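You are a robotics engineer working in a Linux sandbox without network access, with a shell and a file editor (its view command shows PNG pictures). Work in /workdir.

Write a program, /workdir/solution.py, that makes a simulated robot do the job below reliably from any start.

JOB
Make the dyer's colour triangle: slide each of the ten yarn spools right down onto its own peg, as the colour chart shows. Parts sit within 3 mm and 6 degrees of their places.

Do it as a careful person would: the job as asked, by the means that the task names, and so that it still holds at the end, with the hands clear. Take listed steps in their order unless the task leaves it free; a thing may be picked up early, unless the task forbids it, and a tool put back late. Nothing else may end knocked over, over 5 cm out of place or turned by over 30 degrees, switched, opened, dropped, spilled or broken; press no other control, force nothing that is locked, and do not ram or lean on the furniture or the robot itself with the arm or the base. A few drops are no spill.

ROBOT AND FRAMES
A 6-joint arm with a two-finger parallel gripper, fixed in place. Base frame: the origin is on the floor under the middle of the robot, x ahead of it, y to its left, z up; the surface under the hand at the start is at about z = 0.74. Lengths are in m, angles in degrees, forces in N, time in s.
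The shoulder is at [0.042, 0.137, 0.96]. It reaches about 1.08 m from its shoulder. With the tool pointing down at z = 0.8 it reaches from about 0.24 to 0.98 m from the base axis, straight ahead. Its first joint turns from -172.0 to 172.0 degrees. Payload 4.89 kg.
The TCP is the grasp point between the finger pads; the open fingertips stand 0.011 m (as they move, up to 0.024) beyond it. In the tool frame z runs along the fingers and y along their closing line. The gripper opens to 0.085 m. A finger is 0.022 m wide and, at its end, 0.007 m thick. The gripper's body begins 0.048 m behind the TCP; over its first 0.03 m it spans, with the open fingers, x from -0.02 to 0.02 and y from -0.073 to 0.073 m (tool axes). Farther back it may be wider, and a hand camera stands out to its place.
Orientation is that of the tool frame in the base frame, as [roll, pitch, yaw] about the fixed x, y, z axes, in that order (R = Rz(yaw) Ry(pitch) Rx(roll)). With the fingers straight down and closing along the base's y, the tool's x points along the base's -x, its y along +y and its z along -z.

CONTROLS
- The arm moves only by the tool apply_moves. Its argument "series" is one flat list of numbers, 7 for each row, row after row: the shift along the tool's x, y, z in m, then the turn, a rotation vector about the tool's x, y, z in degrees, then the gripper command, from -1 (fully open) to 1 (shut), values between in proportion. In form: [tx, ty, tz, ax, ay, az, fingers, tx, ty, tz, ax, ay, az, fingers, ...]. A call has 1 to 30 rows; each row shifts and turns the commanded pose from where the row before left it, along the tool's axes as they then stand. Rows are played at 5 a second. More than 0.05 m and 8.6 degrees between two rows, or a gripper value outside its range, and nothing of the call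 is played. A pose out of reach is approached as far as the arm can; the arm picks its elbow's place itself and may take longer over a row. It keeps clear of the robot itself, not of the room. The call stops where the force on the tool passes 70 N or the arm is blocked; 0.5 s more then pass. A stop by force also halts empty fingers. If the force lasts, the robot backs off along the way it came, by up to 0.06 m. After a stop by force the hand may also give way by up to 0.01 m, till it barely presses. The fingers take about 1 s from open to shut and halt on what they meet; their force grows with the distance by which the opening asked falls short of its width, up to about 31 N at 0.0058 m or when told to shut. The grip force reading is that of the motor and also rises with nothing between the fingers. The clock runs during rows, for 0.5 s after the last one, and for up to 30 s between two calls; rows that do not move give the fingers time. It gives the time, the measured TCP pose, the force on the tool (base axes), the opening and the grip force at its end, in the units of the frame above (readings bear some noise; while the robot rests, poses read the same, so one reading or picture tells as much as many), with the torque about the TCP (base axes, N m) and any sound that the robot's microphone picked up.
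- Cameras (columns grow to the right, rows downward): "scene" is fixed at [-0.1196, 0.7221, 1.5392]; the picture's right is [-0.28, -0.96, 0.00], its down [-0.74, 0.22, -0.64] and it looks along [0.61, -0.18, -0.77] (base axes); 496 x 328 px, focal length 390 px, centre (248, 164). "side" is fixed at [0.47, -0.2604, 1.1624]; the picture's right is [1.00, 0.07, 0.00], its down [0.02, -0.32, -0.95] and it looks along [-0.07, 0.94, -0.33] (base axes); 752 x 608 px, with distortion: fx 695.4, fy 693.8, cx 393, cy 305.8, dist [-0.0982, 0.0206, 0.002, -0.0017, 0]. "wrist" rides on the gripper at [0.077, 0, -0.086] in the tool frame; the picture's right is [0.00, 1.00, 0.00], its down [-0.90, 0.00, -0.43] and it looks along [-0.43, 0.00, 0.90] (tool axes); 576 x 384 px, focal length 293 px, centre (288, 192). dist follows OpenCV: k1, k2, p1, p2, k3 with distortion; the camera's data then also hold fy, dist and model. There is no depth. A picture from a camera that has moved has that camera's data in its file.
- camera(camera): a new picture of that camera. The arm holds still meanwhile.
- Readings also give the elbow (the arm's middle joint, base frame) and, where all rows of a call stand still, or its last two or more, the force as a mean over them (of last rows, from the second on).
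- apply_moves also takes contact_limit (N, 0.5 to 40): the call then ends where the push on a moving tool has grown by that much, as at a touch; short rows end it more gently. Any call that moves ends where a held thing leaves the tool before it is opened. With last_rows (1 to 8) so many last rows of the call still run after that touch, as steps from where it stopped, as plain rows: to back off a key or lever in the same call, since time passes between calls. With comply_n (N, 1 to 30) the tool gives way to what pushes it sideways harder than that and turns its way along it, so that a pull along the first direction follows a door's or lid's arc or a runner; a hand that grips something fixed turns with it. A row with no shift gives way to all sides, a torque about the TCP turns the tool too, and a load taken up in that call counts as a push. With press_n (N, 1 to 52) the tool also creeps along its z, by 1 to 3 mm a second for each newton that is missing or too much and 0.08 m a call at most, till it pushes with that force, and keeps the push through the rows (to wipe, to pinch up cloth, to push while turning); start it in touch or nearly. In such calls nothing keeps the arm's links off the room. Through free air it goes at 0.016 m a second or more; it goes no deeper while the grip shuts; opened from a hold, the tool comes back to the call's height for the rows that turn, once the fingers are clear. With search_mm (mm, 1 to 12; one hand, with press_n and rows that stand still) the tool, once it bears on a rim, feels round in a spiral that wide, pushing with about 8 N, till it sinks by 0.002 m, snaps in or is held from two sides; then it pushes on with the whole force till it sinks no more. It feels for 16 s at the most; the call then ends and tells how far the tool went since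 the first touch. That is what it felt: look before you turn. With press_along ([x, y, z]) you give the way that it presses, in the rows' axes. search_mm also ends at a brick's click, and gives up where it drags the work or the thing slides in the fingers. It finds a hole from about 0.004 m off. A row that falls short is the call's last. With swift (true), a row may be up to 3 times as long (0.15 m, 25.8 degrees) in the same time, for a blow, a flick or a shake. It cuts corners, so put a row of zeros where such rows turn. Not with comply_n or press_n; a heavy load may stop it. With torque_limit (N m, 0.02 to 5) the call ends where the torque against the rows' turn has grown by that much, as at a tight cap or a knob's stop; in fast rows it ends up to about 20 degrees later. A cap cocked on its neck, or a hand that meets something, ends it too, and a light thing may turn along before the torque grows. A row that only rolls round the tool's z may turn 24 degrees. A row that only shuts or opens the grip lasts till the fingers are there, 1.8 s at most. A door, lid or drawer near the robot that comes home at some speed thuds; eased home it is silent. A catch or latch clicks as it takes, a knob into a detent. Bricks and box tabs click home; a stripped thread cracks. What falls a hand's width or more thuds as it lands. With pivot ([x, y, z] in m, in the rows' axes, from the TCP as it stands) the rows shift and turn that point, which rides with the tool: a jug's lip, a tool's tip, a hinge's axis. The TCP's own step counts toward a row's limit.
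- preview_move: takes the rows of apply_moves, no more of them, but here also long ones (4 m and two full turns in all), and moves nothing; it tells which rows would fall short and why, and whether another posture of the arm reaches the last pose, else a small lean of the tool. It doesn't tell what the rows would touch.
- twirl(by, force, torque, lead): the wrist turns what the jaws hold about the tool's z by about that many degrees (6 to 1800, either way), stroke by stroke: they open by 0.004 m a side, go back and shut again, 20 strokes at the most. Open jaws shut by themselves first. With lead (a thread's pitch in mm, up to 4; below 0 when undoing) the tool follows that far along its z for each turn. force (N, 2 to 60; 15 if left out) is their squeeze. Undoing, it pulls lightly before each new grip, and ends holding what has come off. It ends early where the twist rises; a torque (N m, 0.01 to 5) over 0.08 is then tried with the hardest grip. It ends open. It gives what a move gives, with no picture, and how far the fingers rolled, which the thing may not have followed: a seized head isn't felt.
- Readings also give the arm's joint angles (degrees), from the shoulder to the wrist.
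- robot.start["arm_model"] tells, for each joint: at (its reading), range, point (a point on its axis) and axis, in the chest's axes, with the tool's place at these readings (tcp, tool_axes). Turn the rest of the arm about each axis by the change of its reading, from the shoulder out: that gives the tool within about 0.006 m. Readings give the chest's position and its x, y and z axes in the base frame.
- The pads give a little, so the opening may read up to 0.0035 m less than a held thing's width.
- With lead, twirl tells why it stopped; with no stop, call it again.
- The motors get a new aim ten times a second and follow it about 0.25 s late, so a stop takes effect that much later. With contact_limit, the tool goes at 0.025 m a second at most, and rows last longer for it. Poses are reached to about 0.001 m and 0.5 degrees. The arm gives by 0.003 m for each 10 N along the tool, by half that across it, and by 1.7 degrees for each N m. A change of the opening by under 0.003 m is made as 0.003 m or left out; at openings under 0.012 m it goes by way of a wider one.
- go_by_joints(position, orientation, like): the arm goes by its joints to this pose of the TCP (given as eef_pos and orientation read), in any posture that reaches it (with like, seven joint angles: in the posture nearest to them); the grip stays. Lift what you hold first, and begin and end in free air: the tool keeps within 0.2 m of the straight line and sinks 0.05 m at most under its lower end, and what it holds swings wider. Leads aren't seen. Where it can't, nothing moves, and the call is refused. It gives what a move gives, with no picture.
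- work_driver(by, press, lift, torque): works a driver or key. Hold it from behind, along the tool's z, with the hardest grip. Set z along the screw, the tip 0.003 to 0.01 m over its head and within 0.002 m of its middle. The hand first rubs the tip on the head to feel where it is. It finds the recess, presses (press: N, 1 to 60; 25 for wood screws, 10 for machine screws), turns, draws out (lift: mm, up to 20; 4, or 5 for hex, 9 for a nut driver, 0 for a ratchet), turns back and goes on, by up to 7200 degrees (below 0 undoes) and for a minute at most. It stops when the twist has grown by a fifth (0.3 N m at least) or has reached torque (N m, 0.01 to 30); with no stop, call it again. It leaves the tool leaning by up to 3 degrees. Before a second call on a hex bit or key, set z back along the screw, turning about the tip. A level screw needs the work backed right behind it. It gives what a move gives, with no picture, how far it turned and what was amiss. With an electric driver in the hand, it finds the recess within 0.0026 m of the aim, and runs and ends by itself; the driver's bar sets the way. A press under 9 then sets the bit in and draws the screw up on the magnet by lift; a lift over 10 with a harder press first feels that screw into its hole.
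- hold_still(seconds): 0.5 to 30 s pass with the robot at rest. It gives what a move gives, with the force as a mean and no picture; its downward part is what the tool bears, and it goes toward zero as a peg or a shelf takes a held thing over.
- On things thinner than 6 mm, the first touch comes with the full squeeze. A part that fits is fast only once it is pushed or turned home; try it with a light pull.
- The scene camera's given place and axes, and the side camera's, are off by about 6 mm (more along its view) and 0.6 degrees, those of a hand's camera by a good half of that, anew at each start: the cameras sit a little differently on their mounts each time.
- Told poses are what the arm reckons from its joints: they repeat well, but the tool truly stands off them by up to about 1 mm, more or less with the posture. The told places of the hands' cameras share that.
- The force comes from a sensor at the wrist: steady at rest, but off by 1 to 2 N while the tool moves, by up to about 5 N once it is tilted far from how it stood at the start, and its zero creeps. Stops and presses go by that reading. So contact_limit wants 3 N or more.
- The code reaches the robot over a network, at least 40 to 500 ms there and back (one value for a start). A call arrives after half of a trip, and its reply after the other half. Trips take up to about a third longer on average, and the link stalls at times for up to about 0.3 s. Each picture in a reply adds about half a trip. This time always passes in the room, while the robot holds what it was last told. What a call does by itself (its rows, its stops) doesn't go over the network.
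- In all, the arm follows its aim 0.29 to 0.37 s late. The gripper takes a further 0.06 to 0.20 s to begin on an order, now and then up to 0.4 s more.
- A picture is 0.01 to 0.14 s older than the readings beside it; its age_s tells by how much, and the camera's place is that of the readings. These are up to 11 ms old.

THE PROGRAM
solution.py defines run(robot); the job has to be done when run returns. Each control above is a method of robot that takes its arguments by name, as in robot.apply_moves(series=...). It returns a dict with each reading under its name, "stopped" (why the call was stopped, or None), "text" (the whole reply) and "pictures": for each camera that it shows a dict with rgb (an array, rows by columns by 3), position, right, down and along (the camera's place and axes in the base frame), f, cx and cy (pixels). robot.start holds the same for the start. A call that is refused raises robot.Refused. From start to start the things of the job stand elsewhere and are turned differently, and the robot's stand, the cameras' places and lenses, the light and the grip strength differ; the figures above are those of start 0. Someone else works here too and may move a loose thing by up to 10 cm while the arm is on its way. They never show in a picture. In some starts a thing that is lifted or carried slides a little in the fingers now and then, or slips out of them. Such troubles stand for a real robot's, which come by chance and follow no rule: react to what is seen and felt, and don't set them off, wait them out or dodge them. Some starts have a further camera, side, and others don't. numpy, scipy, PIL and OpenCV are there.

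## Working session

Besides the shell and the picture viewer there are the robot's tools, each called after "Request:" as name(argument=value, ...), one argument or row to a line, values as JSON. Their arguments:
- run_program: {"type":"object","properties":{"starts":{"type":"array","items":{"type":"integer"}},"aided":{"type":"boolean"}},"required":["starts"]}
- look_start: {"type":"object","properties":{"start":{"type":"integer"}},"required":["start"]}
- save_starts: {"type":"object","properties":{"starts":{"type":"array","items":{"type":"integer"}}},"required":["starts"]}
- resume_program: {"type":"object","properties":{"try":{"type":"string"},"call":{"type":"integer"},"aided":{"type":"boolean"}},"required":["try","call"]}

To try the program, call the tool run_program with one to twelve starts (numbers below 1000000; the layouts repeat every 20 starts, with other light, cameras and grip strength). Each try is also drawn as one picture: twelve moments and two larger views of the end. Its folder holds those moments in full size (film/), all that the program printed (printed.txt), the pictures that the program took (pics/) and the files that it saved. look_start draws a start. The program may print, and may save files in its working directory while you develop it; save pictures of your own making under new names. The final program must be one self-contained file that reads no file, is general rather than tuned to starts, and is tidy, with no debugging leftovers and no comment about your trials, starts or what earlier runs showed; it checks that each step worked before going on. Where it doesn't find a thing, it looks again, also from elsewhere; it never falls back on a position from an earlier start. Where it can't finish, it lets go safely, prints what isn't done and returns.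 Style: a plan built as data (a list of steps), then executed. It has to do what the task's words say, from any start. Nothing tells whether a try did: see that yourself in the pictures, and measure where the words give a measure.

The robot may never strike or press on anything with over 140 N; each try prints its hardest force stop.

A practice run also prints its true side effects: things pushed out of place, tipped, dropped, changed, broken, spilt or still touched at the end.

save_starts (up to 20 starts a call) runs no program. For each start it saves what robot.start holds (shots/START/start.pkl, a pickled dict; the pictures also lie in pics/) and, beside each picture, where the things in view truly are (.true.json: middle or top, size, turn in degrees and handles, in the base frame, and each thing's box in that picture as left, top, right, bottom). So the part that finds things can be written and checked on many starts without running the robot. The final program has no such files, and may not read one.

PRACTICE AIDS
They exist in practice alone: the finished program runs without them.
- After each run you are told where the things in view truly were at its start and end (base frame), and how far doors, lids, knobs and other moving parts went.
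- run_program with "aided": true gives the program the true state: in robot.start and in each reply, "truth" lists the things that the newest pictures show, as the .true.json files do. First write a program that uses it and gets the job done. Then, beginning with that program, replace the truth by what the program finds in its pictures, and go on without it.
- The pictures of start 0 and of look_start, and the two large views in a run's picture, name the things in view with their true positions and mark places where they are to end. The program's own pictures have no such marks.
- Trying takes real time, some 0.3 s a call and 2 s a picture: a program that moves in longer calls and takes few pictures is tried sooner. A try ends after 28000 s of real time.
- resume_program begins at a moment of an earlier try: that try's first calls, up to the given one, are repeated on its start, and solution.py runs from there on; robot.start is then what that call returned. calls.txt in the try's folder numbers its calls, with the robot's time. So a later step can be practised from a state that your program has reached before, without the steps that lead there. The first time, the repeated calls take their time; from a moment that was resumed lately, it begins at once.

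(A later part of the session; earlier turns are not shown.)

```bash
cd /workdir && sed -n 900,1442p solution.py
```

```text
            if stops and self.arm.reaches(stops + then(goal)):
                self.go(*stops, goal)
                return goal
        raise Trouble("no clear way there")

    def headings(self, point, span=90, step=15):
        """Headings at a point, those nearest to straight outwards first."""
        return [bearing(point) + turn for turn in sorted(range(-span, span + 1, step), key=abs)]

    def look_at(self, point, distance, slant, turn=0, tilts=(0, -15, -30)):
        poses = (viewpoint(point, heading + turn, distance * farther, slant, tilt) for farther in (1, 1.4)
                 for heading in self.headings(point, 60, 30) for tilt in tilts)
        self.travel(pose for pose in poses if self.room(pose) > .015)
        return self.look()

    def look_from_high(self, point, turn=0, distance=.5, tilt=0.):
        """A picture from above everything on the table."""
        for lower in (0, .06, .12):
            pose = viewpoint(point, bearing(point) + turn, distance - lower, 13, tilt)
            start = self.arm.aim.raised(max(0, min(pose.position[2], point[2] + .3) - self.arm.aim.position[2]))
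            for stops in ([start, pose], self.world.mat and self.route(pose)):
                if stops and self.arm.reaches(stops):
                    self.go(*stops, pose)
                    return self.look()
        return None

    # ---- the board

    def board_in(self, view, near):
        """The board as a picture from high above shows it, or None."""
        z = self.world.board.z if self.world.board else near[2]
        weight = 3000 if self.world.board else 100
        hidden = np.zeros(view.pale.shape, bool)
        for _, _, top in find_cores(view, [z + SPOOL_LENGTH]):
            hidden |= view.silhouette(standing(top - UP * SPOOL_LENGTH).hull(), 2)
        for score, guess in board_guesses(view, z, near, .5, .004)[:4]:
            board, agreement = fit_board(view, guess, hidden, (6, 4, 3, 2), weight)
            if score > .6 and agreement > .5:
                return board
        return None

    def board_places(self):
        """Where to look for the board: as the scene camera suggests, then all round the arm."""
        z = TABLE_Z + MAT_THICKNESS + BOARD_THICKNESS
        picture = self.robot.start["pictures"]["scene"]
        for _ in range(2):
            yield board_guesses(View(picture, white=self.white), z, (.35, .1), .85, .007)[0][1].origin
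            picture = self.robot.camera(camera="scene")["pictures"]["scene"]
        for angle in (0, 40, 80, -40, -80):
            yield .62 * level(angle) + UP * z

    def find_board(self):
        self.world = World()
        for place in self.board_places():
            for _ in range(2):
                view = self.look_from_high(place)
                board = view and self.board_in(view, place)
                if board and np.linalg.norm((board.origin - place)[:2]) < .06:
                    self.white = white_of(view, board)
                    return self.calibrate(view, board)
                if view is None:
                    break
                score, guess = board_guesses(view, place[2], place, .5, .006)[0]
                if score < .6:
                    break
                place = guess.origin
        raise Trouble("the peg board was not found")

    def calibrate(self, first, board):
        """Finds the wrist camera's true seat from views of the board from several sides."""
        z = TABLE_Z + MAT_THICKNESS + BOARD_THICKNESS
        nothing = np.zeros(first.pale.shape, bool)
        sightings = [(first, board, nothing)]
        for turn, tilt in ((-90, 0), (0, 20), (90, 0), (0, -20)):
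            view = self.look_from_high(np.r_[board.x, board.y, z], turn, .33, tilt)
            if view:
                seen, agreement = fit_board(view, board, nothing, (12, 9, 6, 4, 2), 100)
                if agreement > .5:
                    sightings.append((view, seen, nothing))
        if len(sightings) < 4:
            raise Trouble("the board was not seen from enough sides")
        trim, board, disagreement = fit_trim(sightings, z)
        if disagreement > .0025:
            raise Trouble("the views of the board disagree")
        self.trim, self.world.board = trim, board

    def move_board(self, board):
        """Enters the board's new place; the spools on it go along."""
        old = self.world.board
        for colour, spool in self.world.spools.items():
            if spool.upright and abs(spool.foot[2] - old.z) < .002:
                self.world.spools[colour] = standing(board.to_base(old.to_local(spool.foot)))
        self.world.board = board

    def track_board(self, view):
        """Refines the board's place in a close picture; False if it is not where it was."""
        hidden = self.world.hidden(view)
        if self.held:
            hidden |= view.silhouette(self.arm.pose.carry(self.held).hull(), 6)
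        board, agreement = fit_board(view, self.world.board, hidden)
        if agreement > .7:
            self.move_board(board)
        return agreement > .7

    def survey(self):
        """Looks over the whole work place: the board, the mat, the chart and the spools."""
        world = self.world
        for turn in (0, 50, -50):
            view = self.look_from_high(world.board.origin, turn)
            board = view and self.board_in(view, world.board.origin)
            if board:
                break
        else:
            raise Trouble("the peg board is not in view")
        self.move_board(board)
        world.mat = world.mat or find_mat(view, board)
        discs, chart = find_chart(view, board, world.levels[2])
        if discs < 4.5 and not world.chart:
            scene = View(self.robot.camera(camera="scene")["pictures"]["scene"], white=self.white)
            discs, chart = find_chart(scene, board, world.levels[2])
        if discs >= 4.5:
            world.chart = chart
        self.note_all(view)

    def note_all(self, view):
        """Enters the upright spools of a picture from high above, and looks for the others by their yarn."""
        world = self.world
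        seen = world.note_cores(view, self.holding)
        for colour in COLOURS:
            if colour in seen or colour == self.holding or world.seated(colour):
                continue
            spool = self.spot(view, colour)
            if spool:
                world.spools[colour] = spool

    # ---- finding one spool

    def spot(self, view, colour):
        """A spool of this colour that rests on its side or end anywhere in one picture, or None."""
        unknown = self.world.lookalikes(view, colour)
        best, best_overlap = None, .55
        for point in yarn_patches(view, colour, unknown, self.world.levels[1] + SPOOL_RADIUS):
            if np.linalg.norm(point - self.world.board.origin) > .8:
                continue
            z = self.world.floor(point) + SPOOL_RADIUS
            point = view.on_level(view.project(point), z)
            outline = Outline(view, colour, unknown, point)
            guesses = [np.r_[point[:2], angle] for angle in range(0, 180, 30)]
            spool, overlap = fit_outlines([outline], guesses, lambda q: loose_spool([*q[:2], z, q[2], 0]),
                                          (.004, .004, 15))
            if overlap > best_overlap:
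                best, best_overlap = spool, overlap
        return best

    def search(self, colour):
        """Looks for a spool from high above, then from all round the work place."""
        world = self.world
        world.spools.pop(colour, None)
        self.survey()
        places = [world.mat.to_base(offset) for offset in ((.35, 0), (-.35, 0))]
        places += [place - .22 * unit(world.mat.origin * [1, 1, 0]) for place in places + [world.mat.origin]]
        looks = [(world.board.origin, 45, .33), (world.board.origin, -45, .33)] + [(place, 0, .45) for place in places]
        for place, turn, distance in looks:
            if colour in world.spools:
                return
            view = self.look_from_high(place, turn, distance)
            if view:
                self.note_all(view)
        if colour not in world.spools:
            raise Trouble(f"the {colour} spool was not found")

    def measure_loose(self, colour, point):
        """Measures a spool that lies or leans near a point from three sides; False if it is not there."""
        views = [self.look_at(point, .22, 14)]
        self.world.note_cores(views[0], colour)
        guess = self.spot(views[0], colour)
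        if not guess:
            return False
        self.world.spools[colour] = guess
        views += [self.look_at(guess.centre, .21, 23, turn) for turn in (-55, 55)]
        outlines = [Outline(view, colour, self.world.lookalikes(view, colour), guess.centre) for view in views]
        guesses = [np.r_[guess.centre + UP * up, bearing(guess.axis) + turn, rise] for up in (0, .012)
                   for turn in range(0, 360, 45) for rise in (0, 35, 70)]
        spool, overlap = fit_outlines(outlines, guesses, loose_spool, (.003, .003, .003, 10, 10))
        z = self.world.floor(spool.centre) + SPOOL_RADIUS
        flat, flat_overlap = fit_outlines(outlines, [np.r_[spool.centre[:2], bearing(spool.axis)]],
                                          lambda q: loose_spool([*q[:2], z, q[2], 0]), (.002, .002, 5))
        lies = flat_overlap > overlap - .04 or (spool.axis[2] < .25 and spool.centre[2] < z + .004)
        sunk = min(0, self.world.floor_gap(spool.hull()))
        self.world.spools[colour] = flat if lies else replace(spool, centre=spool.centre - UP * sunk)
        return overlap >= .75

    # ---- taking hold

    def grips_from_above(self, spool):
        """(pose, cost) for an upright spool; leaning back reaches farther."""
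        for tilt in (0, -10, -20, -32):
            for heading in self.headings(spool.centre, 45 if tilt else 150):
                cost = abs(heading - bearing(spool.centre)) / 90 - tilt / 4
                yield Pose(spool.top - UP * GRIP_DEPTH, heading, tilt), cost

    def grips_on_side(self, spool, skew):
        """(pose, cost) for a spool that lies or leans, with the hand skew degrees off its bearing.
        The cost counts the changes of grip that it takes to thread it."""
        grips, free_side = [], unit(UP - spool.axis * spool.axis[2])
        depths = ((.006, 0, 0), (.012, 0, 1), (.013, .006, 5))  # TCP short of the axis, off it to the free side, cost
        for turn, shift, (short, aside, cost) in product((0, 180), (0, -.008, .008, -.015, .015, -.02, .02), depths):
            heading, aim = bearing(spool.axis) + turn + skew, spool.centre + spool.axis * shift + free_side * aside
            along = np.degrees(np.arctan2(spool.axis @ level(heading), spool.axis[2]))
            grips += [(posed(UP * short, aim, heading, tilt), cost + 100 * abs(shift))
                      for tilt in (along, -40, -36, -20, 0, 20, 40, 50, 54) if TILT_RANGE[0] <= tilt <= TILT_RANGE[1]]
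        if spool.axis[2] < .2 and not skew:
            for turn, shift in product((-90, 90), (0, -.005, .005)):
                heading = bearing(spool.axis) + turn
                grips.append((posed(np.array([shift, 0, .006]), spool.centre, heading), 1 + 100 * abs(shift)))
        for pose, cost in grips:
            pose = replace(pose, position=pose.to_base(pose.take(spool).centre * [0, 1, 0]))
            lowest = self.world.floor_gap(pose.to_base(hand_points(grip_width(pose.take(spool)))))
            pose = pose.raised(max(0, .003 - lowest))
            tilt, upright = resting(pose.take(spool))
            if lowest > -.008 and pose.take(spool).centre[2] < .024:
                yield pose, cost + abs(pose.tilt) / 60 + (6 if not upright else 3 if abs(tilt) > 20 else 0)

    def grasps(self, colour):
        """(pose, opening) that take the spool with room round the hand, best first, the askew ones last."""
        spool = self.world.spools[colour]
        if spool.axis[2] > .9975:
            yield from self.with_room(colour, self.grips_from_above(spool))
            return
        for skew in (0, -20, 20, -35, 35, -50, 50):
            if abs(spool.axis @ level(bearing(spool.axis) + skew + 90)) < .5:
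                yield from self.with_room(colour, self.grips_on_side(spool, skew))

    def with_room(self, colour, grips):
        spool, ranked = self.world.spools[colour], []
        for pose, cost in grips:
            if abs(wrap(pose.heading - bearing(pose.position))) > 160:
                continue
            cost += sum(4 for failed in self.failed_grasps if np.linalg.norm(failed.position - pose.position) < .005
                        and np.hypot(wrap(failed.heading - pose.heading), failed.tilt - pose.tilt) < 20)
            for slack in SLACKS:
                opening = breadth(pose.take(spool)) + slack
                room = self.world.room(pose, opening, colour)
                if room > .0015:
                    ranked.append((cost + .01 / min(room, .01) + .02 / slack, pose, opening))
        return [(pose, opening) for _, pose, opening in sorted(ranked, key=lambda entry: entry[0])]

    def hover(self, colour):
        """Brings the open hand over the best grasp and returns that grasp; None if there is none."""
        out_of_reach = Counter()
        for grasp, opening in self.grasps(colour):
            kind = grasp.tilt, grasp.heading // 90
            if out_of_reach[kind] < 3:
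                self.arm.opening = opening
                stops = self.route(grasp.raised(max(.05, self.world.board.z + .096 - grasp.position[2])))
                if stops and self.arm.reaches(stops + [grasp]):
                    self.go(*stops)
                    return grasp
                out_of_reach[kind] += 1
        return None

    def stands(self, view, colour):
        """Whether the spool under the hand stands squarely on the surface there, by its core's size and its outline."""
        pose, spool = self.arm.pose, self.world.spools[colour]
        seen, clear, _ = fit_gripped(view, pose, pose.take(spool))
        return clear and abs(pose.carry(seen).top[2] - spool.top[2]) < .02 and self.overlap(view, colour) > .75

    def overlap(self, view, colour):
        spool = self.world.spools[colour]
        return Outline(view, colour, self.world.lookalikes(view, colour), spool.centre).overlap(spool)

    def approach(self, colour):
        """Measures the spool from close by and ends over it: the grasp, or None if the fingers have no room."""
        world = self.world
        for _ in range(5):
            if colour not in world.spools:
                self.search(colour)
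            guess = world.spools[colour]
            if guess.upright and (grasp := self.hover(colour)):
                view = self.look()
                if colour in world.note_cores(view):
                    spool = world.spools[colour]
                    grasp = replace(grasp, position=spool.top - UP * GRIP_DEPTH)
                    if np.linalg.norm(spool.centre - guess.centre) > .015 or self.room(grasp, colour) <= 0:
                        continue
                    if self.stands(view, colour):
                        return grasp
                elif not self.spot(view, colour):
                    del world.spools[colour]
                    continue
            if self.measure_loose(colour, guess.centre):
                grasp = self.hover(colour)
                if not grasp or self.overlap(self.look(), colour) > .55:
                    return grasp
            del world.spools[colour]
        raise Trouble(f"the {colour} spool could not be measured")

    def make_room(self, colour):
        """Approaches a spool, moving aside neighbours for as long as they leave the fingers no room: the grasp."""
        for _ in range(4):
            if grasp := self.approach(colour):
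                return grasp
            other = next((other for other in self.world.neighbours(colour) if any(self.grasps(other))), None)
            if not (other and (grasp := self.approach(other))):
                break
            self.take(other, grasp)
            self.set_down()
        raise Trouble(f"there is no room to take the {colour} spool")

    def take(self, colour, grasp):
        """Goes down round the spool and, if it is still there, shuts the fingers."""
        above = replace(grasp, position=np.r_[grasp.position[:2], self.arm.aim.position[2]])
        self.go(above, grasp.raised(.04))
        there = self.arm.go(grasp, contact_limit=5) and self.overlap(self.look(), colour) > .5
        opening, held = self.arm.opening, self.arm.pose.take(self.world.spools[colour])
        if there:
            self.arm.set_fingers(0)
        if not self.arm.holds(held):
            self.failed_grasps.append(grasp)
            self.arm.set_fingers(opening)
            self.arm.go(above)
            raise Trouble(f"the {colour} spool was not between the fingers")
        squared = np.array([0, 1, 0] if by_its_ends(held) else [1, 0, 1])
        self.holding, self.held = colour, Spool(held.centre * [1, 0, 1], unit(held.axis * squared))
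        del self.world.spools[colour]

    def let_go(self):
        """Opens the fingers where the spool stands and lifts the hand off it."""
        colour, width = self.holding, grip_width(self.held)
        self.world.spools[colour] = self.arm.pose.carry(self.held)
        self.holding = self.held = None
        roomy = self.world.room(self.arm.aim, width + SLACKS[0], colour) > .003
        self.arm.set_fingers(width + SLACKS[0 if roomy else 1])
        self.go(self.arm.aim.raised(.063))

    # ---- setting down and threading

    def measure_held(self, view):
        """Measures how the spool sits in the fingers; False if that can't be made out."""
        pose, colour = self.arm.pose, self.holding
        fits = [fit_gripped(view, pose, slide_to_core(view, pose, self.held))]
        outline = Outline(view, colour, self.world.lookalikes(view, colour), pose.carry(self.held).centre)
        if not all(fits[0][1:]):
            guesses = [(x, z, .03 * np.radians(swing)) for x in (-.005, 0, .005) for z in (0, .006, .012, .018, .024)
                       for swing in range(-30, 31, 15)]
            rough, _ = fit_outlines([outline], guesses, lambda q: pose.carry(gripped_spool([q[0], 0, *q[1:]])),
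                                    (.002, .002, .003))
            fits.append(fit_gripped(view, pose, pose.take(rough)))
        held, core, rim = max(fits, key=lambda fit: fit[1:])
        if core and (rim or outline.overlap(pose.carry(held)) > .75):
            self.held = held
            return True
        return False

    def set_down(self):
        """Puts the held spool on a free part of the mat: upright if the hand can lean so far, else on its side."""
        world, held = self.world, self.held
        tilt, upright = resting(held)
        opening = grip_width(held) + SLACKS[0]
        hand = posed(held.centre, np.zeros(3), 0, tilt).to_base(hand_points(grip_width(held)))
        height = max(SPOOL_LENGTH / 2 if upright else SPOOL_RADIUS, -hand[:, 2].min()) + .002
        spots = [world.mat.to_base([x, y, height])
                 for x in np.arange(-.3, .301, .03) for y in np.arange(-.12, .121, .03)]
        spots = [spot for spot in spots
                 if world.gap(spot[None]) > .05 and outside(BOARD_OUTLINE, world.board.to_local(spot)) > .05]
        here = self.arm.aim.position
        spots.sort(key=lambda spot: np.linalg.norm(spot - here) + 2 * max(0, np.linalg.norm(spot[:2]) - .7))

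        def places():
            for margin, spot in product((.02, .008), spots):
                for heading in self.headings(spot, 150, 30):
                    pose = posed(held.centre, spot, heading, tilt)
                    again = posed(UP * .006, spot + UP * .002, heading + 90 * by_its_ends(held), 50)
                    if all(world.room(each, opening) > margin and np.linalg.norm(wrist_points(each)[0, :2]) < .85
                           for each in ([pose] if upright else [pose, again])):
                        yield pose.raised(.013)
        self.travel(islice(places(), 20), lambda goal: [goal.raised(-.015)])
        self.arm.go(self.arm.aim.raised(-.025), contact_limit=4)
        self.check_grip()
        self.let_go()

    def over_peg(self, colour, heading, height, ahead=0.):
        """The pose that holds the spool upright with its foot so high over the board at its peg."""
        foot = peg_foot(self.world.board, colour) + UP * height + level(heading) * (ahead + self.aim_offset)
        return posed(self.held.foot, foot, heading, tilt_to_stand(self.held))

    def threadable(self):
        return not by_its_ends(self.held) and abs(tilt_to_stand(self.held)) <= 22

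    def peg_headings(self, colour):
        """Headings at which the fingers have room to open at this colour's peg, best first."""
        rooms = {heading: self.world.room(self.over_peg(colour, heading, 0), 2 * SPOOL_RADIUS + SLACKS[0])
                 for heading in self.headings(peg_foot(self.world.board, colour))}
        free = [heading for heading in rooms if rooms[heading] > 0]
        return sorted(free, key=lambda heading: -min(rooms[heading], .005))

    def aim_at_peg(self, colour):
        """Brings the held spool over its peg and measures both: the heading, or None if it can't go on so."""
        for surveyed in (False, True):
            if surveyed:
                self.survey()
            if headings := self.peg_headings(colour):
                heading = self.travel(self.over_peg(colour, heading, .062, .012) for heading in headings).heading
                view = self.look()
                if not (self.measure_held(view) and self.threadable()):
                    return None
                if self.track_board(view) or surveyed:
                    self.world.note_cores(view, colour)
                    return None if self.world.in_way(colour) else heading
        return None

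    def thread(self, colour):
        """Slides the held spool down its peg; False if it has to be taken afresh."""
        missed = False
        for _ in range(4):
            heading = self.aim_at_peg(colour) if self.threadable() else None
            if heading is None:
                break
            self.go(self.over_peg(colour, heading, .058), self.over_peg(colour, heading, PEG_HEIGHT + .012))
            if self.unmoved(self.look()):
                if self.slide_down(colour, heading, feel=missed):
                    self.correct_aim(colour, heading)
                    return True
                missed = True
            self.go(self.arm.aim.raised(max(.005, .062 - self.foot_height())))
        return False

    def correct_aim(self, colour, heading):
        """Shifts the aim towards where the peg has drawn the held spool, so that the board is not nudged along."""
        drawn = (self.arm.pose.carry(self.held).foot - peg_foot(self.world.board, colour)) @ level(heading)
        self.aim_offset = np.clip(.3 * self.aim_offset + .6 * drawn, -.001, .001)

    def unmoved(self, view):
        """Whether the held spool's bore still shows where it was measured."""
        pose = self.arm.pose
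        held, clear, _ = fit_gripped(view, pose, self.held)
        now, before = (view.project(pose.carry(spool).top) for spool in (held, self.held))
        return clear and np.linalg.norm(now - before) < 2.5

    def foot_height(self):
        self.check_grip()
        return self.arm.pose.carry(self.held).foot[2] - self.world.board.z

    def slide_down(self, colour, heading, feel):
        """Lowers the spool from just over its peg until it stands on the board.
        A first stop is often only the peg's bevel; feeling round is for a spool that stays on the peg's top."""
        self.arm.go(self.over_peg(colour, heading, -.005), contact_limit=6)
        for _ in range(2):
            before = self.foot_height()
            if before < .003:
                return True
            self.arm.go(self.arm.aim.raised(-before - .005), contact_limit=9)
            if self.foot_height() > before - .002:
                break
        if feel and abs(self.foot_height() - PEG_HEIGHT) < .003:
            self.arm.feel_in()
        return self.foot_height() < .003

    # ---- the steps of the plan

    def place(self, colour):
        """Brings one spool onto its peg."""
        for _ in range(4):
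            for other in self.world.in_way(colour):
                self.take(other, self.make_room(other))
                self.set_down()
            grasp = self.make_room(colour)
            if self.world.seated(colour):
                return
            self.take(colour, grasp)
            if self.thread(colour):
                self.let_go()
                if colour in self.world.note_cores(self.look()) and self.world.seated(colour):
                    return
            else:
                self.set_down()
        raise Trouble(f"the {colour} spool does not go onto its peg")

    def inspect(self):
        """The colours that two slanting pictures do not both show right down on their pegs."""
        self.survey()
        good = dict.fromkeys(COLOURS, 0)
        for turn in (-35, 35, 0):
            view = self.look_at(self.world.board.origin, .35, 11, turn, (-18, -30, 0))
            if not self.track_board(view):
                raise Trouble("the peg board is not where it was")
            for colour in self.world.note_cores(view):
                good[colour] += self.world.seated(colour)
            if min(good.values()) >= 2:
                break
        return [colour for colour in COLOURS if good[colour] < 2]

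    def recover(self):
        """After trouble: frees the hand and takes a fresh look."""
        if self.holding:
            self.set_down()
        self.arm.opening = 2 * SPOOL_RADIUS + SLACKS[0]
        if self.world.board:
            self.survey()

    def withdraw(self):
        if self.holding:
            self.arm.go(self.arm.aim.raised(-.3), contact_limit=4)
            self.holding = self.held = None
            self.arm.set_fingers(SPOOL_LENGTH + SLACKS[2])
        self.arm.go(self.arm.aim.raised(max(0, TABLE_Z + .3 - self.arm.aim.position[2])))


def attempt(dyer, action, arguments, tries=4):
    """Runs one step, with a fresh look after each trouble: (whether it worked, its result)."""
    for count in range(tries):
        try:
            if count or dyer.holding:
                dyer.recover()
            return True, getattr(dyer, action)(*arguments)
        except (Trouble, dyer.robot.Refused, ValueError, cv2.error) as trouble:
            print(f"{' '.join((action, *arguments))}: {trouble}")
    return False, None


def placing_steps(world, colours):
    """Upright spools first, and of these the ones for the far pegs first; then a last look."""
    def rank(colour):
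        upright = colour in world.spools and world.spools[colour].upright
        return not upright, -np.linalg.norm(peg_foot(world.board, colour)[:2])
    return [("place", colour) for colour in sorted(colours, key=rank)] + [("inspect",)]


def run(robot):
    dyer = Dyer(robot)
    plan = [("find_board",), ("survey",)]
    undone, rounds = list(COLOURS), 3
    while plan:
        action, *arguments = plan.pop(0)
        worked, result = attempt(dyer, action, arguments)
        if action == "inspect" and worked:
            undone = result
        if action == "find_board" and not worked:
            break
        if not plan and undone and rounds and dyer.world.mat:
            plan, rounds = placing_steps(dyer.world, undone), rounds - 1
    dyer.withdraw()
    print(f"Not seen right down on the peg: {', '.join(undone)}." if undone else "All ten spools sit on their pegs.")
```

Request:
run_program(
  starts=[100003,110113,120220,130324,140441,150542,160665,170766,180887,190988,201009,211110],
)

```text
start 100003: the program ran to its end; ended at 365 s after 229 calls; force stops 0; side effects: none; picture: runs/025_start100003/film.png
truly, at the start (base frame, m): triangle peg board middle [0.623, 0.015, 0.776], turned -90.0 degrees; yellow yarn spool middle [0.566, -0.255, 0.772], turned 64.0 degrees; gold yarn spool middle [0.541, 0.394, 0.756], turned 179.0 degrees; green yarn spool middle [0.692, -0.264, 0.772], turned 38.0 degrees; orange yarn spool middle [0.715, 0.222, 0.772], turned -143.0 degrees; brown yarn spool middle [0.712, -0.194, 0.772], turned 42.0 degrees; teal yarn spool middle [0.597, 0.214, 0.772], turned -19.0 degrees; red yarn spool middle [0.52, -0.195, 0.772], turned -85.0 degrees; pink yarn spool middle [0.64, 0.3, 0.772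], turned -51.0 degrees; purple yarn spool middle [0.52, 0.225, 0.772], turned 90.0 degrees; blue yarn spool middle [0.605, -0.173, 0.772], turned -158.0 degrees; black work board middle [0.62, 0.015, 0.744], turned -90.0 degrees; standing colour chart middle [0.89, 0.015, 0.873], turned -90.0 degrees
truly, at the end (base frame, m): triangle peg board middle [0.624, 0.015, 0.776], turned -90.0 degrees; yellow yarn spool middle [0.71, 0.015, 0.79], turned 89.0 degrees; gold yarn spool middle [0.655, 0.047, 0.79], turned 102.0 degrees; green yarn spool middle [0.655, -0.017, 0.79], turned 57.0 degrees; orange yarn spool middle [0.6, 0.079, 0.79], turned -153.0 degrees; brown yarn spool middle [0.6, 0.016, 0.79], turned 59.0 degrees; teal yarn spool middle [0.6, -0.049, 0.79], turned -43.0 degrees; red yarn spool middle [0.543, 0.111, 0.79], turned -53.0 degrees; pink yarn spool middle [0.544, 0.047, 0.79], turned -71.0 degrees; purple yarn spool middle [0.544, -0.017, 0.79], turned 65.0 degrees; blue yarn spool middle [0.544, -0.08, 0.79], turned -151.0 degrees; black work board middle [0.62, 0.015, 0.744], turned -90.0 degrees; standing colour chart middle [0.89, 0.015, 0.873], turned -90.0 degrees
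place gold: the gold spool was not between the fingers
place gold: the gold spool left the fingers
All ten spools sit on their pegs.

start 110113: the program ran to its end; ended at 309 s after 209 calls; force stops 0; side effects: none; picture: runs/025_start110113/film.png
truly, at the start (base frame, m): triangle peg board middle [0.624, 0.215, 0.776], turned -90.0 degrees; yellow yarn spool middle [0.586, -0.119, 0.772], turned -144.0 degrees; gold yarn spool middle [0.565, 0.594, 0.756], turned 178.0 degrees; green yarn spool middle [0.675, -0.07, 0.772], turned 26.0 degrees; orange yarn spool middle [0.715, 0.385, 0.772], turned -122.0 degrees; brown yarn spool middle [0.715, -0.011, 0.772], turned -155.0 degrees; teal yarn spool middle [0.614, 0.44, 0.772], turned -165.0 degrees; red yarn spool middle [0.54, 0.021, 0.772], turned 71.0 degrees; pink yarn spool middle [0.702, 0.506, 0.772], turned 180.0 degrees; purple yarn spool middle [0.52, 0.425, 0.772], turned 90.0 degrees; blue yarn spool middle [0.62, 0.01, 0.772], turned -11.0 degrees; black work board middle [0.62, 0.215, 0.744], turned -90.0 degrees; standing colour chart middle [0.89, 0.215, 0.873], turned -90.0 degrees
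truly, at the end (base frame, m): triangle peg board middle [0.624, 0.215, 0.776], turned -90.0 degrees; yellow yarn spool middle [0.711, 0.215, 0.79], turned -120.0 degrees; gold yarn spool middle [0.655, 0.247, 0.79], turned 123.0 degrees; green yarn spool middle [0.655, 0.182, 0.79], turned 52.0 degrees; orange yarn spool middle [0.599, 0.279, 0.79], turned -125.0 degrees; brown yarn spool middle [0.6, 0.215, 0.79], turned -134.0 degrees; teal yarn spool middle [0.6, 0.151, 0.79], turned 174.0 degrees; red yarn spool middle [0.545, 0.311, 0.79], turned 98.0 degrees; pink yarn spool middle [0.544, 0.247, 0.79], turned 169.0 degrees; purple yarn spool middle [0.544, 0.183, 0.79], turned 69.0 degrees; blue yarn spool middle [0.544, 0.119, 0.79], turned 1.0 degrees; black work board middle [0.62, 0.215, 0.744], turned -90.0 degrees; standing colour chart middle [0.89, 0.215, 0.873], turned -90.0 degrees
All ten spools sit on their pegs.

start 120220: the program ran to its end; ended at 222 s after 208 calls; force stops 0; side effects: none; picture: runs/025_start120220/film.png
truly, at the start (base frame, m): triangle peg board middle [0.501, 0.593, 0.776], turned -45.0 degrees; yellow yarn spool middle [0.665, 0.346, 0.772], turned -3.0 degrees; gold yarn spool middle [0.231, 0.764, 0.772], turned 96.0 degrees; green yarn spool middle [0.703, 0.475, 0.772], turned 65.0 degrees; orange yarn spool middle [0.388, 0.859, 0.772], turned -85.0 degrees; brown yarn spool middle [0.686, 0.537, 0.772], turned 108.0 degrees; teal yarn spool middle [0.352, 0.713, 0.772], turned 133.0 degrees; red yarn spool middle [0.577, 0.383, 0.772], turned 123.0 degrees; pink yarn spool middle [0.336, 0.831, 0.772], turned -114.0 degrees; purple yarn spool middle [0.279, 0.668, 0.772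], turned 135.0 degrees; blue yarn spool middle [0.626, 0.449, 0.772], turned -149.0 degrees; black work board middle [0.499, 0.59, 0.744], turned -45.0 degrees
truly, at the end (base frame, m): triangle peg board middle [0.503, 0.593, 0.776], turned -45.0 degrees; yellow yarn spool middle [0.564, 0.654, 0.79], turned 7.0 degrees; gold yarn spool middle [0.503, 0.638, 0.79], turned 75.0 degrees; green yarn spool middle [0.548, 0.593, 0.79], turned 78.0 degrees; orange yarn spool middle [0.441, 0.621, 0.79], turned -95.0 degrees; brown yarn spool middle [0.486, 0.576, 0.79], turned 120.0 degrees; teal yarn spool middle [0.531, 0.531, 0.79], turned 115.0 degrees; red yarn spool middle [0.379, 0.605, 0.79], turned 147.0 degrees; pink yarn spool middle [0.424, 0.56, 0.79], turned -129.0 degrees; purple yarn spool middle [0.47, 0.514, 0.79], turned 116.0 degrees; blue yarn spool middle [0.515, 0.469, 0.79], turned -142.0 degrees; black work board middle [0.499, 0.59, 0.744], turned -45.0 degrees; standing colour chart middle [0.689, 0.782, 0.873], turned -45.0 degrees
All ten spools sit on their pegs.

start 130324: the program ran to its end; ended at 283 s after 190 calls; force stops 0; side effects: none; picture: runs/025_start130324/film.png
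truly, at the start (base frame, m): triangle peg board middle [0.489, 0.443, 0.776], turned -124.0 degrees; yellow yarn spool middle [0.665, 0.205, 0.772], turned -3.0 degrees; gold yarn spool middle [0.231, 0.598, 0.772], turned 85.0 degrees; green yarn spool middle [0.704, 0.269, 0.772], turned -116.0 degrees; orange yarn spool middle [0.415, 0.692, 0.772], turned 78.0 degrees; brown yarn spool middle [0.757, 0.387, 0.772], turned 20.0 degrees; teal yarn spool middle [0.354, 0.594, 0.772], turned -151.0 degrees; red yarn spool middle [0.576, 0.23, 0.772], turned -40.0 degrees; pink yarn spool middle [0.354, 0.726, 0.772], turned -15.0 degrees; purple yarn spool middle [0.279, 0.527, 0.772], turned 135.0 degrees; blue yarn spool middle [0.626, 0.284, 0.772], turned 147.0 degrees
truly, at the end (base frame, m): triangle peg board middle [0.489, 0.443, 0.776], turned -124.0 degrees; yellow yarn spool middle [0.561, 0.394, 0.79], turned 15.0 degrees; gold yarn spool middle [0.533, 0.452, 0.79], turned 56.0 degrees; green yarn spool middle [0.497, 0.399, 0.79], turned -99.0 degrees; orange yarn spool middle [0.506, 0.51, 0.79], turned 64.0 degrees; brown yarn spool middle [0.47, 0.457, 0.79], turned 38.0 degrees; teal yarn spool middle [0.434, 0.404, 0.79], turned -168.0 degrees; red yarn spool middle [0.478, 0.567, 0.79], turned -12.0 degrees; pink yarn spool middle [0.442, 0.514, 0.79], turned -29.0 degrees; purple yarn spool middle [0.406, 0.462, 0.79], turned 121.0 degrees; blue yarn spool middle [0.37, 0.408, 0.79], turned 171.0 degrees; black work board middle [0.499, 0.449, 0.744], turned -45.0 degrees; standing colour chart middle [0.687, 0.648, 0.873], turned -44.0 degrees
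All ten spools sit on their pegs.

start 140441: the program ran to its end; ended at 269 s after 201 calls; force stops 0; side effects: none; picture: runs/025_start140441/film.png
truly, at the start (base frame, m): triangle peg board middle [0.43, 0.522, 0.776], turned -45.0 degrees; yellow yarn spool middle [0.587, 0.308, 0.772], turned 10.0 degrees; gold yarn spool middle [0.192, 0.664, 0.772], turned 149.0 degrees; green yarn spool middle [0.678, 0.37, 0.772], turned -65.0 degrees; orange yarn spool middle [0.375, 0.707, 0.772], turned -77.0 degrees; brown yarn spool middle [0.622, 0.45, 0.772], turned 174.0 degrees; teal yarn spool middle [0.283, 0.665, 0.772], turned -151.0 degrees; red yarn spool middle [0.506, 0.301, 0.772], turned -40.0 degrees; pink yarn spool middle [0.291, 0.78, 0.772], turned -105.0 degrees; purple yarn spool middle [0.209, 0.598, 0.772], turned 135.0 degrees; blue yarn spool middle [0.548, 0.373, 0.772], turned -47.0 degrees; blue tie-dyed t-shirt middle [0.832, 0.118, 0.772], its own corners (two of the hem, then the upper outer ends) [[0.884, 0.178, 0.741], [0.84, 0.121, 0.741], [0.727, 0.153, 0.741], [0.925, 0.103, 0.741]], the middle of its top edge [0.757, 0.075, 0.745], 20% lying open; black work board middle [0.428, 0.52, 0.744], turned -45.0 degrees
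truly, at the end (base frame, m): triangle peg board middle [0.431, 0.523, 0.776], turned -45.0 degrees; yellow yarn spool middle [0.493, 0.584, 0.79], turned 32.0 degrees; gold yarn spool middle [0.431, 0.567, 0.79], turned 128.0 degrees; green yarn spool middle [0.476, 0.522, 0.79], turned -46.0 degrees; orange yarn spool middle [0.369, 0.55, 0.79], turned -83.0 degrees; brown yarn spool middle [0.414, 0.505, 0.79], turned -165.0 degrees; teal yarn spool middle [0.46, 0.46, 0.79], turned -172.0 degrees; red yarn spool middle [0.307, 0.534, 0.79], turned -11.0 degrees; pink yarn spool middle [0.352, 0.489, 0.79], turned -121.0 degrees; purple yarn spool middle [0.398, 0.444, 0.79], turned 113.0 degrees; blue yarn spool middle [0.443, 0.399, 0.79], turned -40.0 degrees; black work board middle [0.428, 0.52, 0.744], turned -45.0 degrees; standing colour chart middle [0.619, 0.71, 0.873], turned -45.0 degrees
All ten spools sit on their pegs.

start 150542: the program ran to its end; ended at 293 s after 189 calls; force stops 0; side effects: none; picture: runs/025_start150542/film.png
truly, at the start (base frame, m): triangle peg board middle [0.623, 0.007, 0.776], turned -90.0 degrees; yellow yarn spool middle [0.588, -0.324, 0.772], turned -41.0 degrees; gold yarn spool middle [0.48, 0.379, 0.763], turned -25.0 degrees; green yarn spool middle [0.675, -0.278, 0.772], turned 26.0 degrees; orange yarn spool middle [0.707, 0.228, 0.772], turned 155.0 degrees; brown yarn spool middle [0.703, -0.202, 0.772], turned -126.0 degrees; teal yarn spool middle [0.619, 0.212, 0.772], turned 164.0 degrees; red yarn spool middle [0.52, -0.203, 0.772], turned -85.0 degrees; pink yarn spool middle [0.699, 0.292, 0.772], turned -163.0 degrees; purple yarn spool middle [0.519, 0.217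, 0.772], turned 90.0 degrees; blue yarn spool middle [0.62, -0.198, 0.772], turned -11.0 degrees; black work board middle [0.62, 0.007, 0.744], turned -90.0 degrees
truly, at the end (base frame, m): triangle peg board middle [0.623, 0.007, 0.776], turned -90.0 degrees; yellow yarn spool middle [0.71, 0.008, 0.79], turned -11.0 degrees; gold yarn spool middle [0.655, 0.039, 0.79], turned -60.0 degrees; green yarn spool middle [0.655, -0.025, 0.79], turned 46.0 degrees; orange yarn spool middle [0.6, 0.071, 0.79], turned 129.0 degrees; brown yarn spool middle [0.6, 0.007, 0.79], turned -109.0 degrees; teal yarn spool middle [0.6, -0.057, 0.79], turned 140.0 degrees; red yarn spool middle [0.544, 0.103, 0.79], turned -53.0 degrees; pink yarn spool middle [0.544, 0.039, 0.79], turned 179.0 degrees; purple yarn spool middle [0.544, -0.025, 0.79], turned 65.0 degrees; blue yarn spool middle [0.544, -0.089, 0.79], turned -3.0 degrees; black work board middle [0.62, 0.007, 0.744], turned -90.0 degrees; standing colour chart middle [0.896, 0.01, 0.873], turned -90.0 degrees
All ten spools sit on their pegs.

start 160665: the program ran to its end; ended at 326 s after 254 calls; force stops 0; side effects: none; picture: runs/025_start160665/film.png
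truly, at the start (base frame, m): triangle peg board middle [0.624, 0.215, 0.776], turned -90.0 degrees; yellow yarn spool middle [0.589, -0.109, 0.772], turned 69.0 degrees; gold yarn spool middle [0.565, 0.505, 0.772], turned 127.0 degrees; green yarn spool middle [0.661, -0.067, 0.772], turned 105.0 degrees; orange yarn spool middle [0.715, 0.385, 0.772], turned -122.0 degrees; brown yarn spool middle [0.717, 0.009, 0.772], turned 94.0 degrees; teal yarn spool middle [0.62, 0.42, 0.772], turned 164.0 degrees; red yarn spool middle [0.539, 0.023, 0.772], turned -68.0 degrees; pink yarn spool middle [0.705, 0.481, 0.772], turned -79.0 degrees; purple yarn spool middle [0.531, 0.414, 0.772], turned -91.0 degrees; blue yarn spool middle [0.62, 0.01, 0.772], turned -11.0 degrees; black work board middle [0.62, 0.215, 0.744], turned -90.0 degrees
truly, at the end (base frame, m): triangle peg board middle [0.624, 0.215, 0.776], turned -90.0 degrees; yellow yarn spool middle [0.711, 0.215, 0.79], turned 96.0 degrees; gold yarn spool middle [0.655, 0.247, 0.79], turned 110.0 degrees; green yarn spool middle [0.655, 0.183, 0.79], turned -98.0 degrees; orange yarn spool middle [0.6, 0.279, 0.79], turned -125.0 degrees; brown yarn spool middle [0.6, 0.215, 0.79], turned 113.0 degrees; teal yarn spool middle [0.6, 0.151, 0.79], turned 144.0 degrees; red yarn spool middle [0.545, 0.311, 0.79], turned -42.0 degrees; pink yarn spool middle [0.544, 0.247, 0.79], turned -88.0 degrees; purple yarn spool middle [0.545, 0.183, 0.79], turned -110.0 degrees; blue yarn spool middle [0.545, 0.119, 0.79], turned 1.0 degrees; black work board middle [0.62, 0.215, 0.744], turned -90.0 degrees; standing colour chart middle [0.89, 0.215, 0.873], turned -90.0 degrees
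place gold: the gold spool was not between the fingers
place green: the green spool left the fingers
All ten spools sit on their pegs.

start 170766: the program ran to its end; ended at 221 s after 188 calls; force stops 0; side effects: none; picture: runs/025_start170766/film.png
truly, at the start (base frame, m): triangle peg board middle [0.501, 0.522, 0.776], turned -45.0 degrees; yellow yarn spool middle [0.665, 0.276, 0.772], turned -3.0 degrees; gold yarn spool middle [0.221, 0.713, 0.772], turned -125.0 degrees; green yarn spool middle [0.723, 0.369, 0.772], turned -174.0 degrees; orange yarn spool middle [0.428, 0.704, 0.772], turned 48.0 degrees; brown yarn spool middle [0.686, 0.467, 0.772], turned 108.0 degrees; teal yarn spool middle [0.354, 0.665, 0.772], turned -151.0 degrees; red yarn spool middle [0.576, 0.301, 0.772], turned -40.0 degrees; pink yarn spool middle [0.383, 0.774, 0.772], turned -130.0 degrees; purple yarn spool middle [0.295, 0.588, 0.772], turned -124.0 degrees; blue yarn spool middle [0.643, 0.339, 0.772], turned -69.0 degrees; black work board middle [0.499, 0.52, 0.744], turned -45.0 degrees
truly, at the end (base frame, m): triangle peg board middle [0.501, 0.522, 0.776], turned -45.0 degrees; yellow yarn spool middle [0.562, 0.583, 0.79], turned 21.0 degrees; gold yarn spool middle [0.5, 0.567, 0.79], turned -149.0 degrees; green yarn spool middle [0.546, 0.522, 0.79], turned -173.0 degrees; orange yarn spool middle [0.438, 0.551, 0.79], turned 41.0 degrees; brown yarn spool middle [0.484, 0.506, 0.79], turned 120.0 degrees; teal yarn spool middle [0.529, 0.46, 0.79], turned -172.0 degrees; red yarn spool middle [0.377, 0.534, 0.79], turned -13.0 degrees; pink yarn spool middle [0.422, 0.489, 0.79], turned -144.0 degrees; purple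 yarn spool middle [0.467, 0.444, 0.79], turned -144.0 degrees; blue yarn spool middle [0.513, 0.399, 0.79], turned -59.0 degrees; black work board middle [0.499, 0.52, 0.744], turned -45.0 degrees; standing colour chart middle [0.689, 0.71, 0.873], turned -45.0 degrees
All ten spools sit on their pegs.

start 180887: the program ran to its end; ended at 213 s after 189 calls; force stops 0; side effects: none; picture: runs/025_start180887/film.png
truly, at the start (base frame, m): triangle peg board middle [0.536, 0.416, 0.776], turned -45.0 degrees; yellow yarn spool middle [0.7, 0.17, 0.772], turned -3.0 degrees; gold yarn spool middle [0.255, 0.598, 0.772], turned 146.0 degrees; green yarn spool middle [0.749, 0.234, 0.772], turned -152.0 degrees; orange yarn spool middle [0.481, 0.601, 0.772], turned -77.0 degrees; brown yarn spool middle [0.747, 0.356, 0.772], turned 126.0 degrees; teal yarn spool middle [0.356, 0.552, 0.772], turned -111.0 degrees; red yarn spool middle [0.612, 0.194, 0.772], turned -40.0 degrees; pink yarn spool middle [0.445, 0.67, 0.772], turned 131.0 degrees; purple yarn spool middle [0.315, 0.491, 0.772], turned 135.0 degrees; blue yarn spool middle [0.679, 0.269, 0.772], turned 34.0 degrees; black work board middle [0.534, 0.414, 0.744], turned -45.0 degrees; blue tie-dyed t-shirt middle [0.938, 0.012, 0.772], its own corners (two of the hem, then the upper outer ends) [[0.99, 0.072, 0.741], [0.946, 0.014, 0.741], [0.833, 0.047, 0.741], [1.031, -0.003, 0.741]], the middle of its top edge [0.863, -0.031, 0.745], 20% lying open
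truly, at the end (base frame, m): triangle peg board middle [0.538, 0.416, 0.776], turned -45.0 degrees; yellow yarn spool middle [0.599, 0.477, 0.79], turned 22.0 degrees; gold yarn spool middle [0.538, 0.461, 0.79], turned 120.0 degrees; green yarn spool middle [0.583, 0.416, 0.79], turned -134.0 degrees; orange yarn spool middle [0.476, 0.445, 0.79], turned -85.0 degrees; brown yarn spool middle [0.521, 0.399, 0.79], turned 138.0 degrees; teal yarn spool middle [0.566, 0.354, 0.79], turned -136.0 degrees; red yarn spool middle [0.414, 0.428, 0.79], turned -12.0 degrees; pink yarn spool middle [0.459, 0.383, 0.79], turned 114.0 degrees; purple yarn spool middle [0.504, 0.337, 0.79], turned 111.0 degrees; blue yarn spool middle [0.549, 0.292, 0.79], turned 41.0 degrees; black work board middle [0.534, 0.414, 0.744], turned -45.0 degrees; standing colour chart middle [0.738, 0.599, 0.873], turned -46.0 degrees
All ten spools sit on their pegs.

start 190988: the program ran to its end; ended at 268 s after 189 calls; force stops 0; side effects: none; picture: runs/025_start190988/film.png
truly, at the start (base frame, m): triangle peg board middle [0.466, 0.487, 0.776], turned -45.0 degrees; yellow yarn spool middle [0.623, 0.265, 0.772], turned -39.0 degrees; gold yarn spool middle [0.211, 0.659, 0.772], turned 7.0 degrees; green yarn spool middle [0.704, 0.322, 0.772], turned 71.0 degrees; orange yarn spool middle [0.407, 0.699, 0.772], turned -24.0 degrees; brown yarn spool middle [0.651, 0.431, 0.772], turned 108.0 degrees; teal yarn spool middle [0.294, 0.619, 0.772], turned 60.0 degrees; red yarn spool middle [0.541, 0.265, 0.772], turned -40.0 degrees; pink yarn spool middle [0.33, 0.767, 0.772], turned 127.0 degrees; purple yarn spool middle [0.248, 0.579, 0.772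], turned -130.0 degrees; blue yarn spool middle [0.608, 0.339, 0.772], turned 34.0 degrees; black work board middle [0.463, 0.484, 0.744], turned -45.0 degrees; standing colour chart middle [0.654, 0.675, 0.873], turned -45.0 degrees
truly, at the end (base frame, m): triangle peg board middle [0.466, 0.487, 0.776], turned -45.0 degrees; yellow yarn spool middle [0.528, 0.548, 0.79], turned -16.0 degrees; gold yarn spool middle [0.465, 0.532, 0.79], turned -17.0 degrees; green yarn spool middle [0.51, 0.487, 0.79], turned 90.0 degrees; orange yarn spool middle [0.403, 0.515, 0.79], turned -31.0 degrees; brown yarn spool middle [0.448, 0.47, 0.79], turned 119.0 degrees; teal yarn spool middle [0.494, 0.424, 0.79], turned 37.0 degrees; red yarn spool middle [0.342, 0.499, 0.79], turned -11.0 degrees; pink yarn spool middle [0.387, 0.454, 0.79], turned 110.0 degrees; purple yarn spool middle [0.432, 0.408, 0.79], turned -154.0 degrees; blue yarn spool middle [0.478, 0.363, 0.79], turned 41.0 degrees; black work board middle [0.463, 0.484, 0.744], turned -45.0 degrees; standing colour chart middle [0.654, 0.675, 0.873], turned -45.0 degrees
All ten spools sit on their pegs.

start 201009: the program ran to its end; ended at 233 s after 188 calls; force stops 0; side effects: none; picture: runs/025_start201009/film.png
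truly, at the start (base frame, m): triangle peg board middle [0.466, 0.487, 0.776], turned -45.0 degrees; yellow yarn spool middle [0.629, 0.24, 0.772], turned -3.0 degrees; gold yarn spool middle [0.219, 0.651, 0.772], turned 172.0 degrees; green yarn spool middle [0.704, 0.322, 0.772], turned 71.0 degrees; orange yarn spool middle [0.386, 0.701, 0.772], turned -137.0 degrees; brown yarn spool middle [0.68, 0.376, 0.772], turned -148.0 degrees; teal yarn spool middle [0.318, 0.629, 0.772], turned -151.0 degrees; red yarn spool middle [0.568, 0.269, 0.772], turned -111.0 degrees; pink yarn spool middle [0.336, 0.732, 0.772], turned -161.0 degrees; purple yarn spool middle [0.244, 0.562, 0.772], turned 135.0 degrees; blue yarn spool middle [0.608, 0.339, 0.772], turned 34.0 degrees
truly, at the end (base frame, m): triangle peg board middle [0.466, 0.487, 0.776], turned -45.0 degrees; yellow yarn spool middle [0.526, 0.548, 0.79], turned 22.0 degrees; gold yarn spool middle [0.465, 0.531, 0.79], turned 149.0 degrees; green yarn spool middle [0.511, 0.486, 0.79], turned 59.0 degrees; orange yarn spool middle [0.403, 0.514, 0.79], turned -102.0 degrees; brown yarn spool middle [0.449, 0.469, 0.79], turned -131.0 degrees; teal yarn spool middle [0.494, 0.424, 0.79], turned -174.0 degrees; red yarn spool middle [0.342, 0.498, 0.79], turned -82.0 degrees; pink yarn spool middle [0.387, 0.453, 0.79], turned -176.0 degrees; purple yarn spool middle [0.432, 0.408, 0.79], turned 112.0 degrees; blue yarn spool middle [0.477, 0.363, 0.79], turned 42.0 degrees; black work board middle [0.463, 0.484, 0.744], turned -45.0 degrees; standing colour chart middle [0.654, 0.675, 0.873], turned -45.0 degrees
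All ten spools sit on their pegs.

start 211110: the program ran to its end; ended at 237 s after 190 calls; force stops 0; side effects: none; picture: runs/025_start211110/film.png
truly, at the start (base frame, m): triangle peg board middle [0.624, 0.015, 0.776], turned -90.0 degrees; yellow yarn spool middle [0.575, -0.277, 0.772], turned -67.0 degrees; gold yarn spool middle [0.516, 0.433, 0.763], turned 51.0 degrees; green yarn spool middle [0.675, -0.27, 0.772], turned 26.0 degrees; orange yarn spool middle [0.704, 0.228, 0.772], turned 56.0 degrees; brown yarn spool middle [0.715, -0.155, 0.772], turned 63.0 degrees; teal yarn spool middle [0.62, 0.22, 0.772], turned 164.0 degrees; red yarn spool middle [0.523, -0.178, 0.772], turned 111.0 degrees; pink yarn spool middle [0.675, 0.3, 0.772], turned -159.0 degrees; purple yarn spool middle [0.52, 0.225, 0.772], turned 90.0 degrees; blue yarn spool middle [0.649, -0.186, 0.772], turned 71.0 degrees
truly, at the end (base frame, m): triangle peg board middle [0.625, 0.015, 0.776], turned -90.0 degrees; yellow yarn spool middle [0.712, 0.014, 0.79], turned -41.0 degrees; gold yarn spool middle [0.657, 0.046, 0.79], turned 14.0 degrees; green yarn spool middle [0.657, -0.017, 0.79], turned 46.0 degrees; orange yarn spool middle [0.602, 0.079, 0.79], turned 45.0 degrees; brown yarn spool middle [0.601, 0.015, 0.79], turned 76.0 degrees; teal yarn spool middle [0.601, -0.049, 0.79], turned 140.0 degrees; red yarn spool middle [0.546, 0.111, 0.79], turned 142.0 degrees; pink yarn spool middle [0.546, 0.047, 0.79], turned -178.0 degrees; purple yarn spool middle [0.546, -0.017, 0.79], turned 65.0 degrees; blue yarn spool middle [0.546, -0.081, 0.79], turned 79.0 degrees; black work board middle [0.62, 0.015, 0.744], turned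 -90.0 degrees; standing colour chart middle [0.89, 0.015, 0.873], turned -90.0 degrees
All ten spools sit on their pegs.
```

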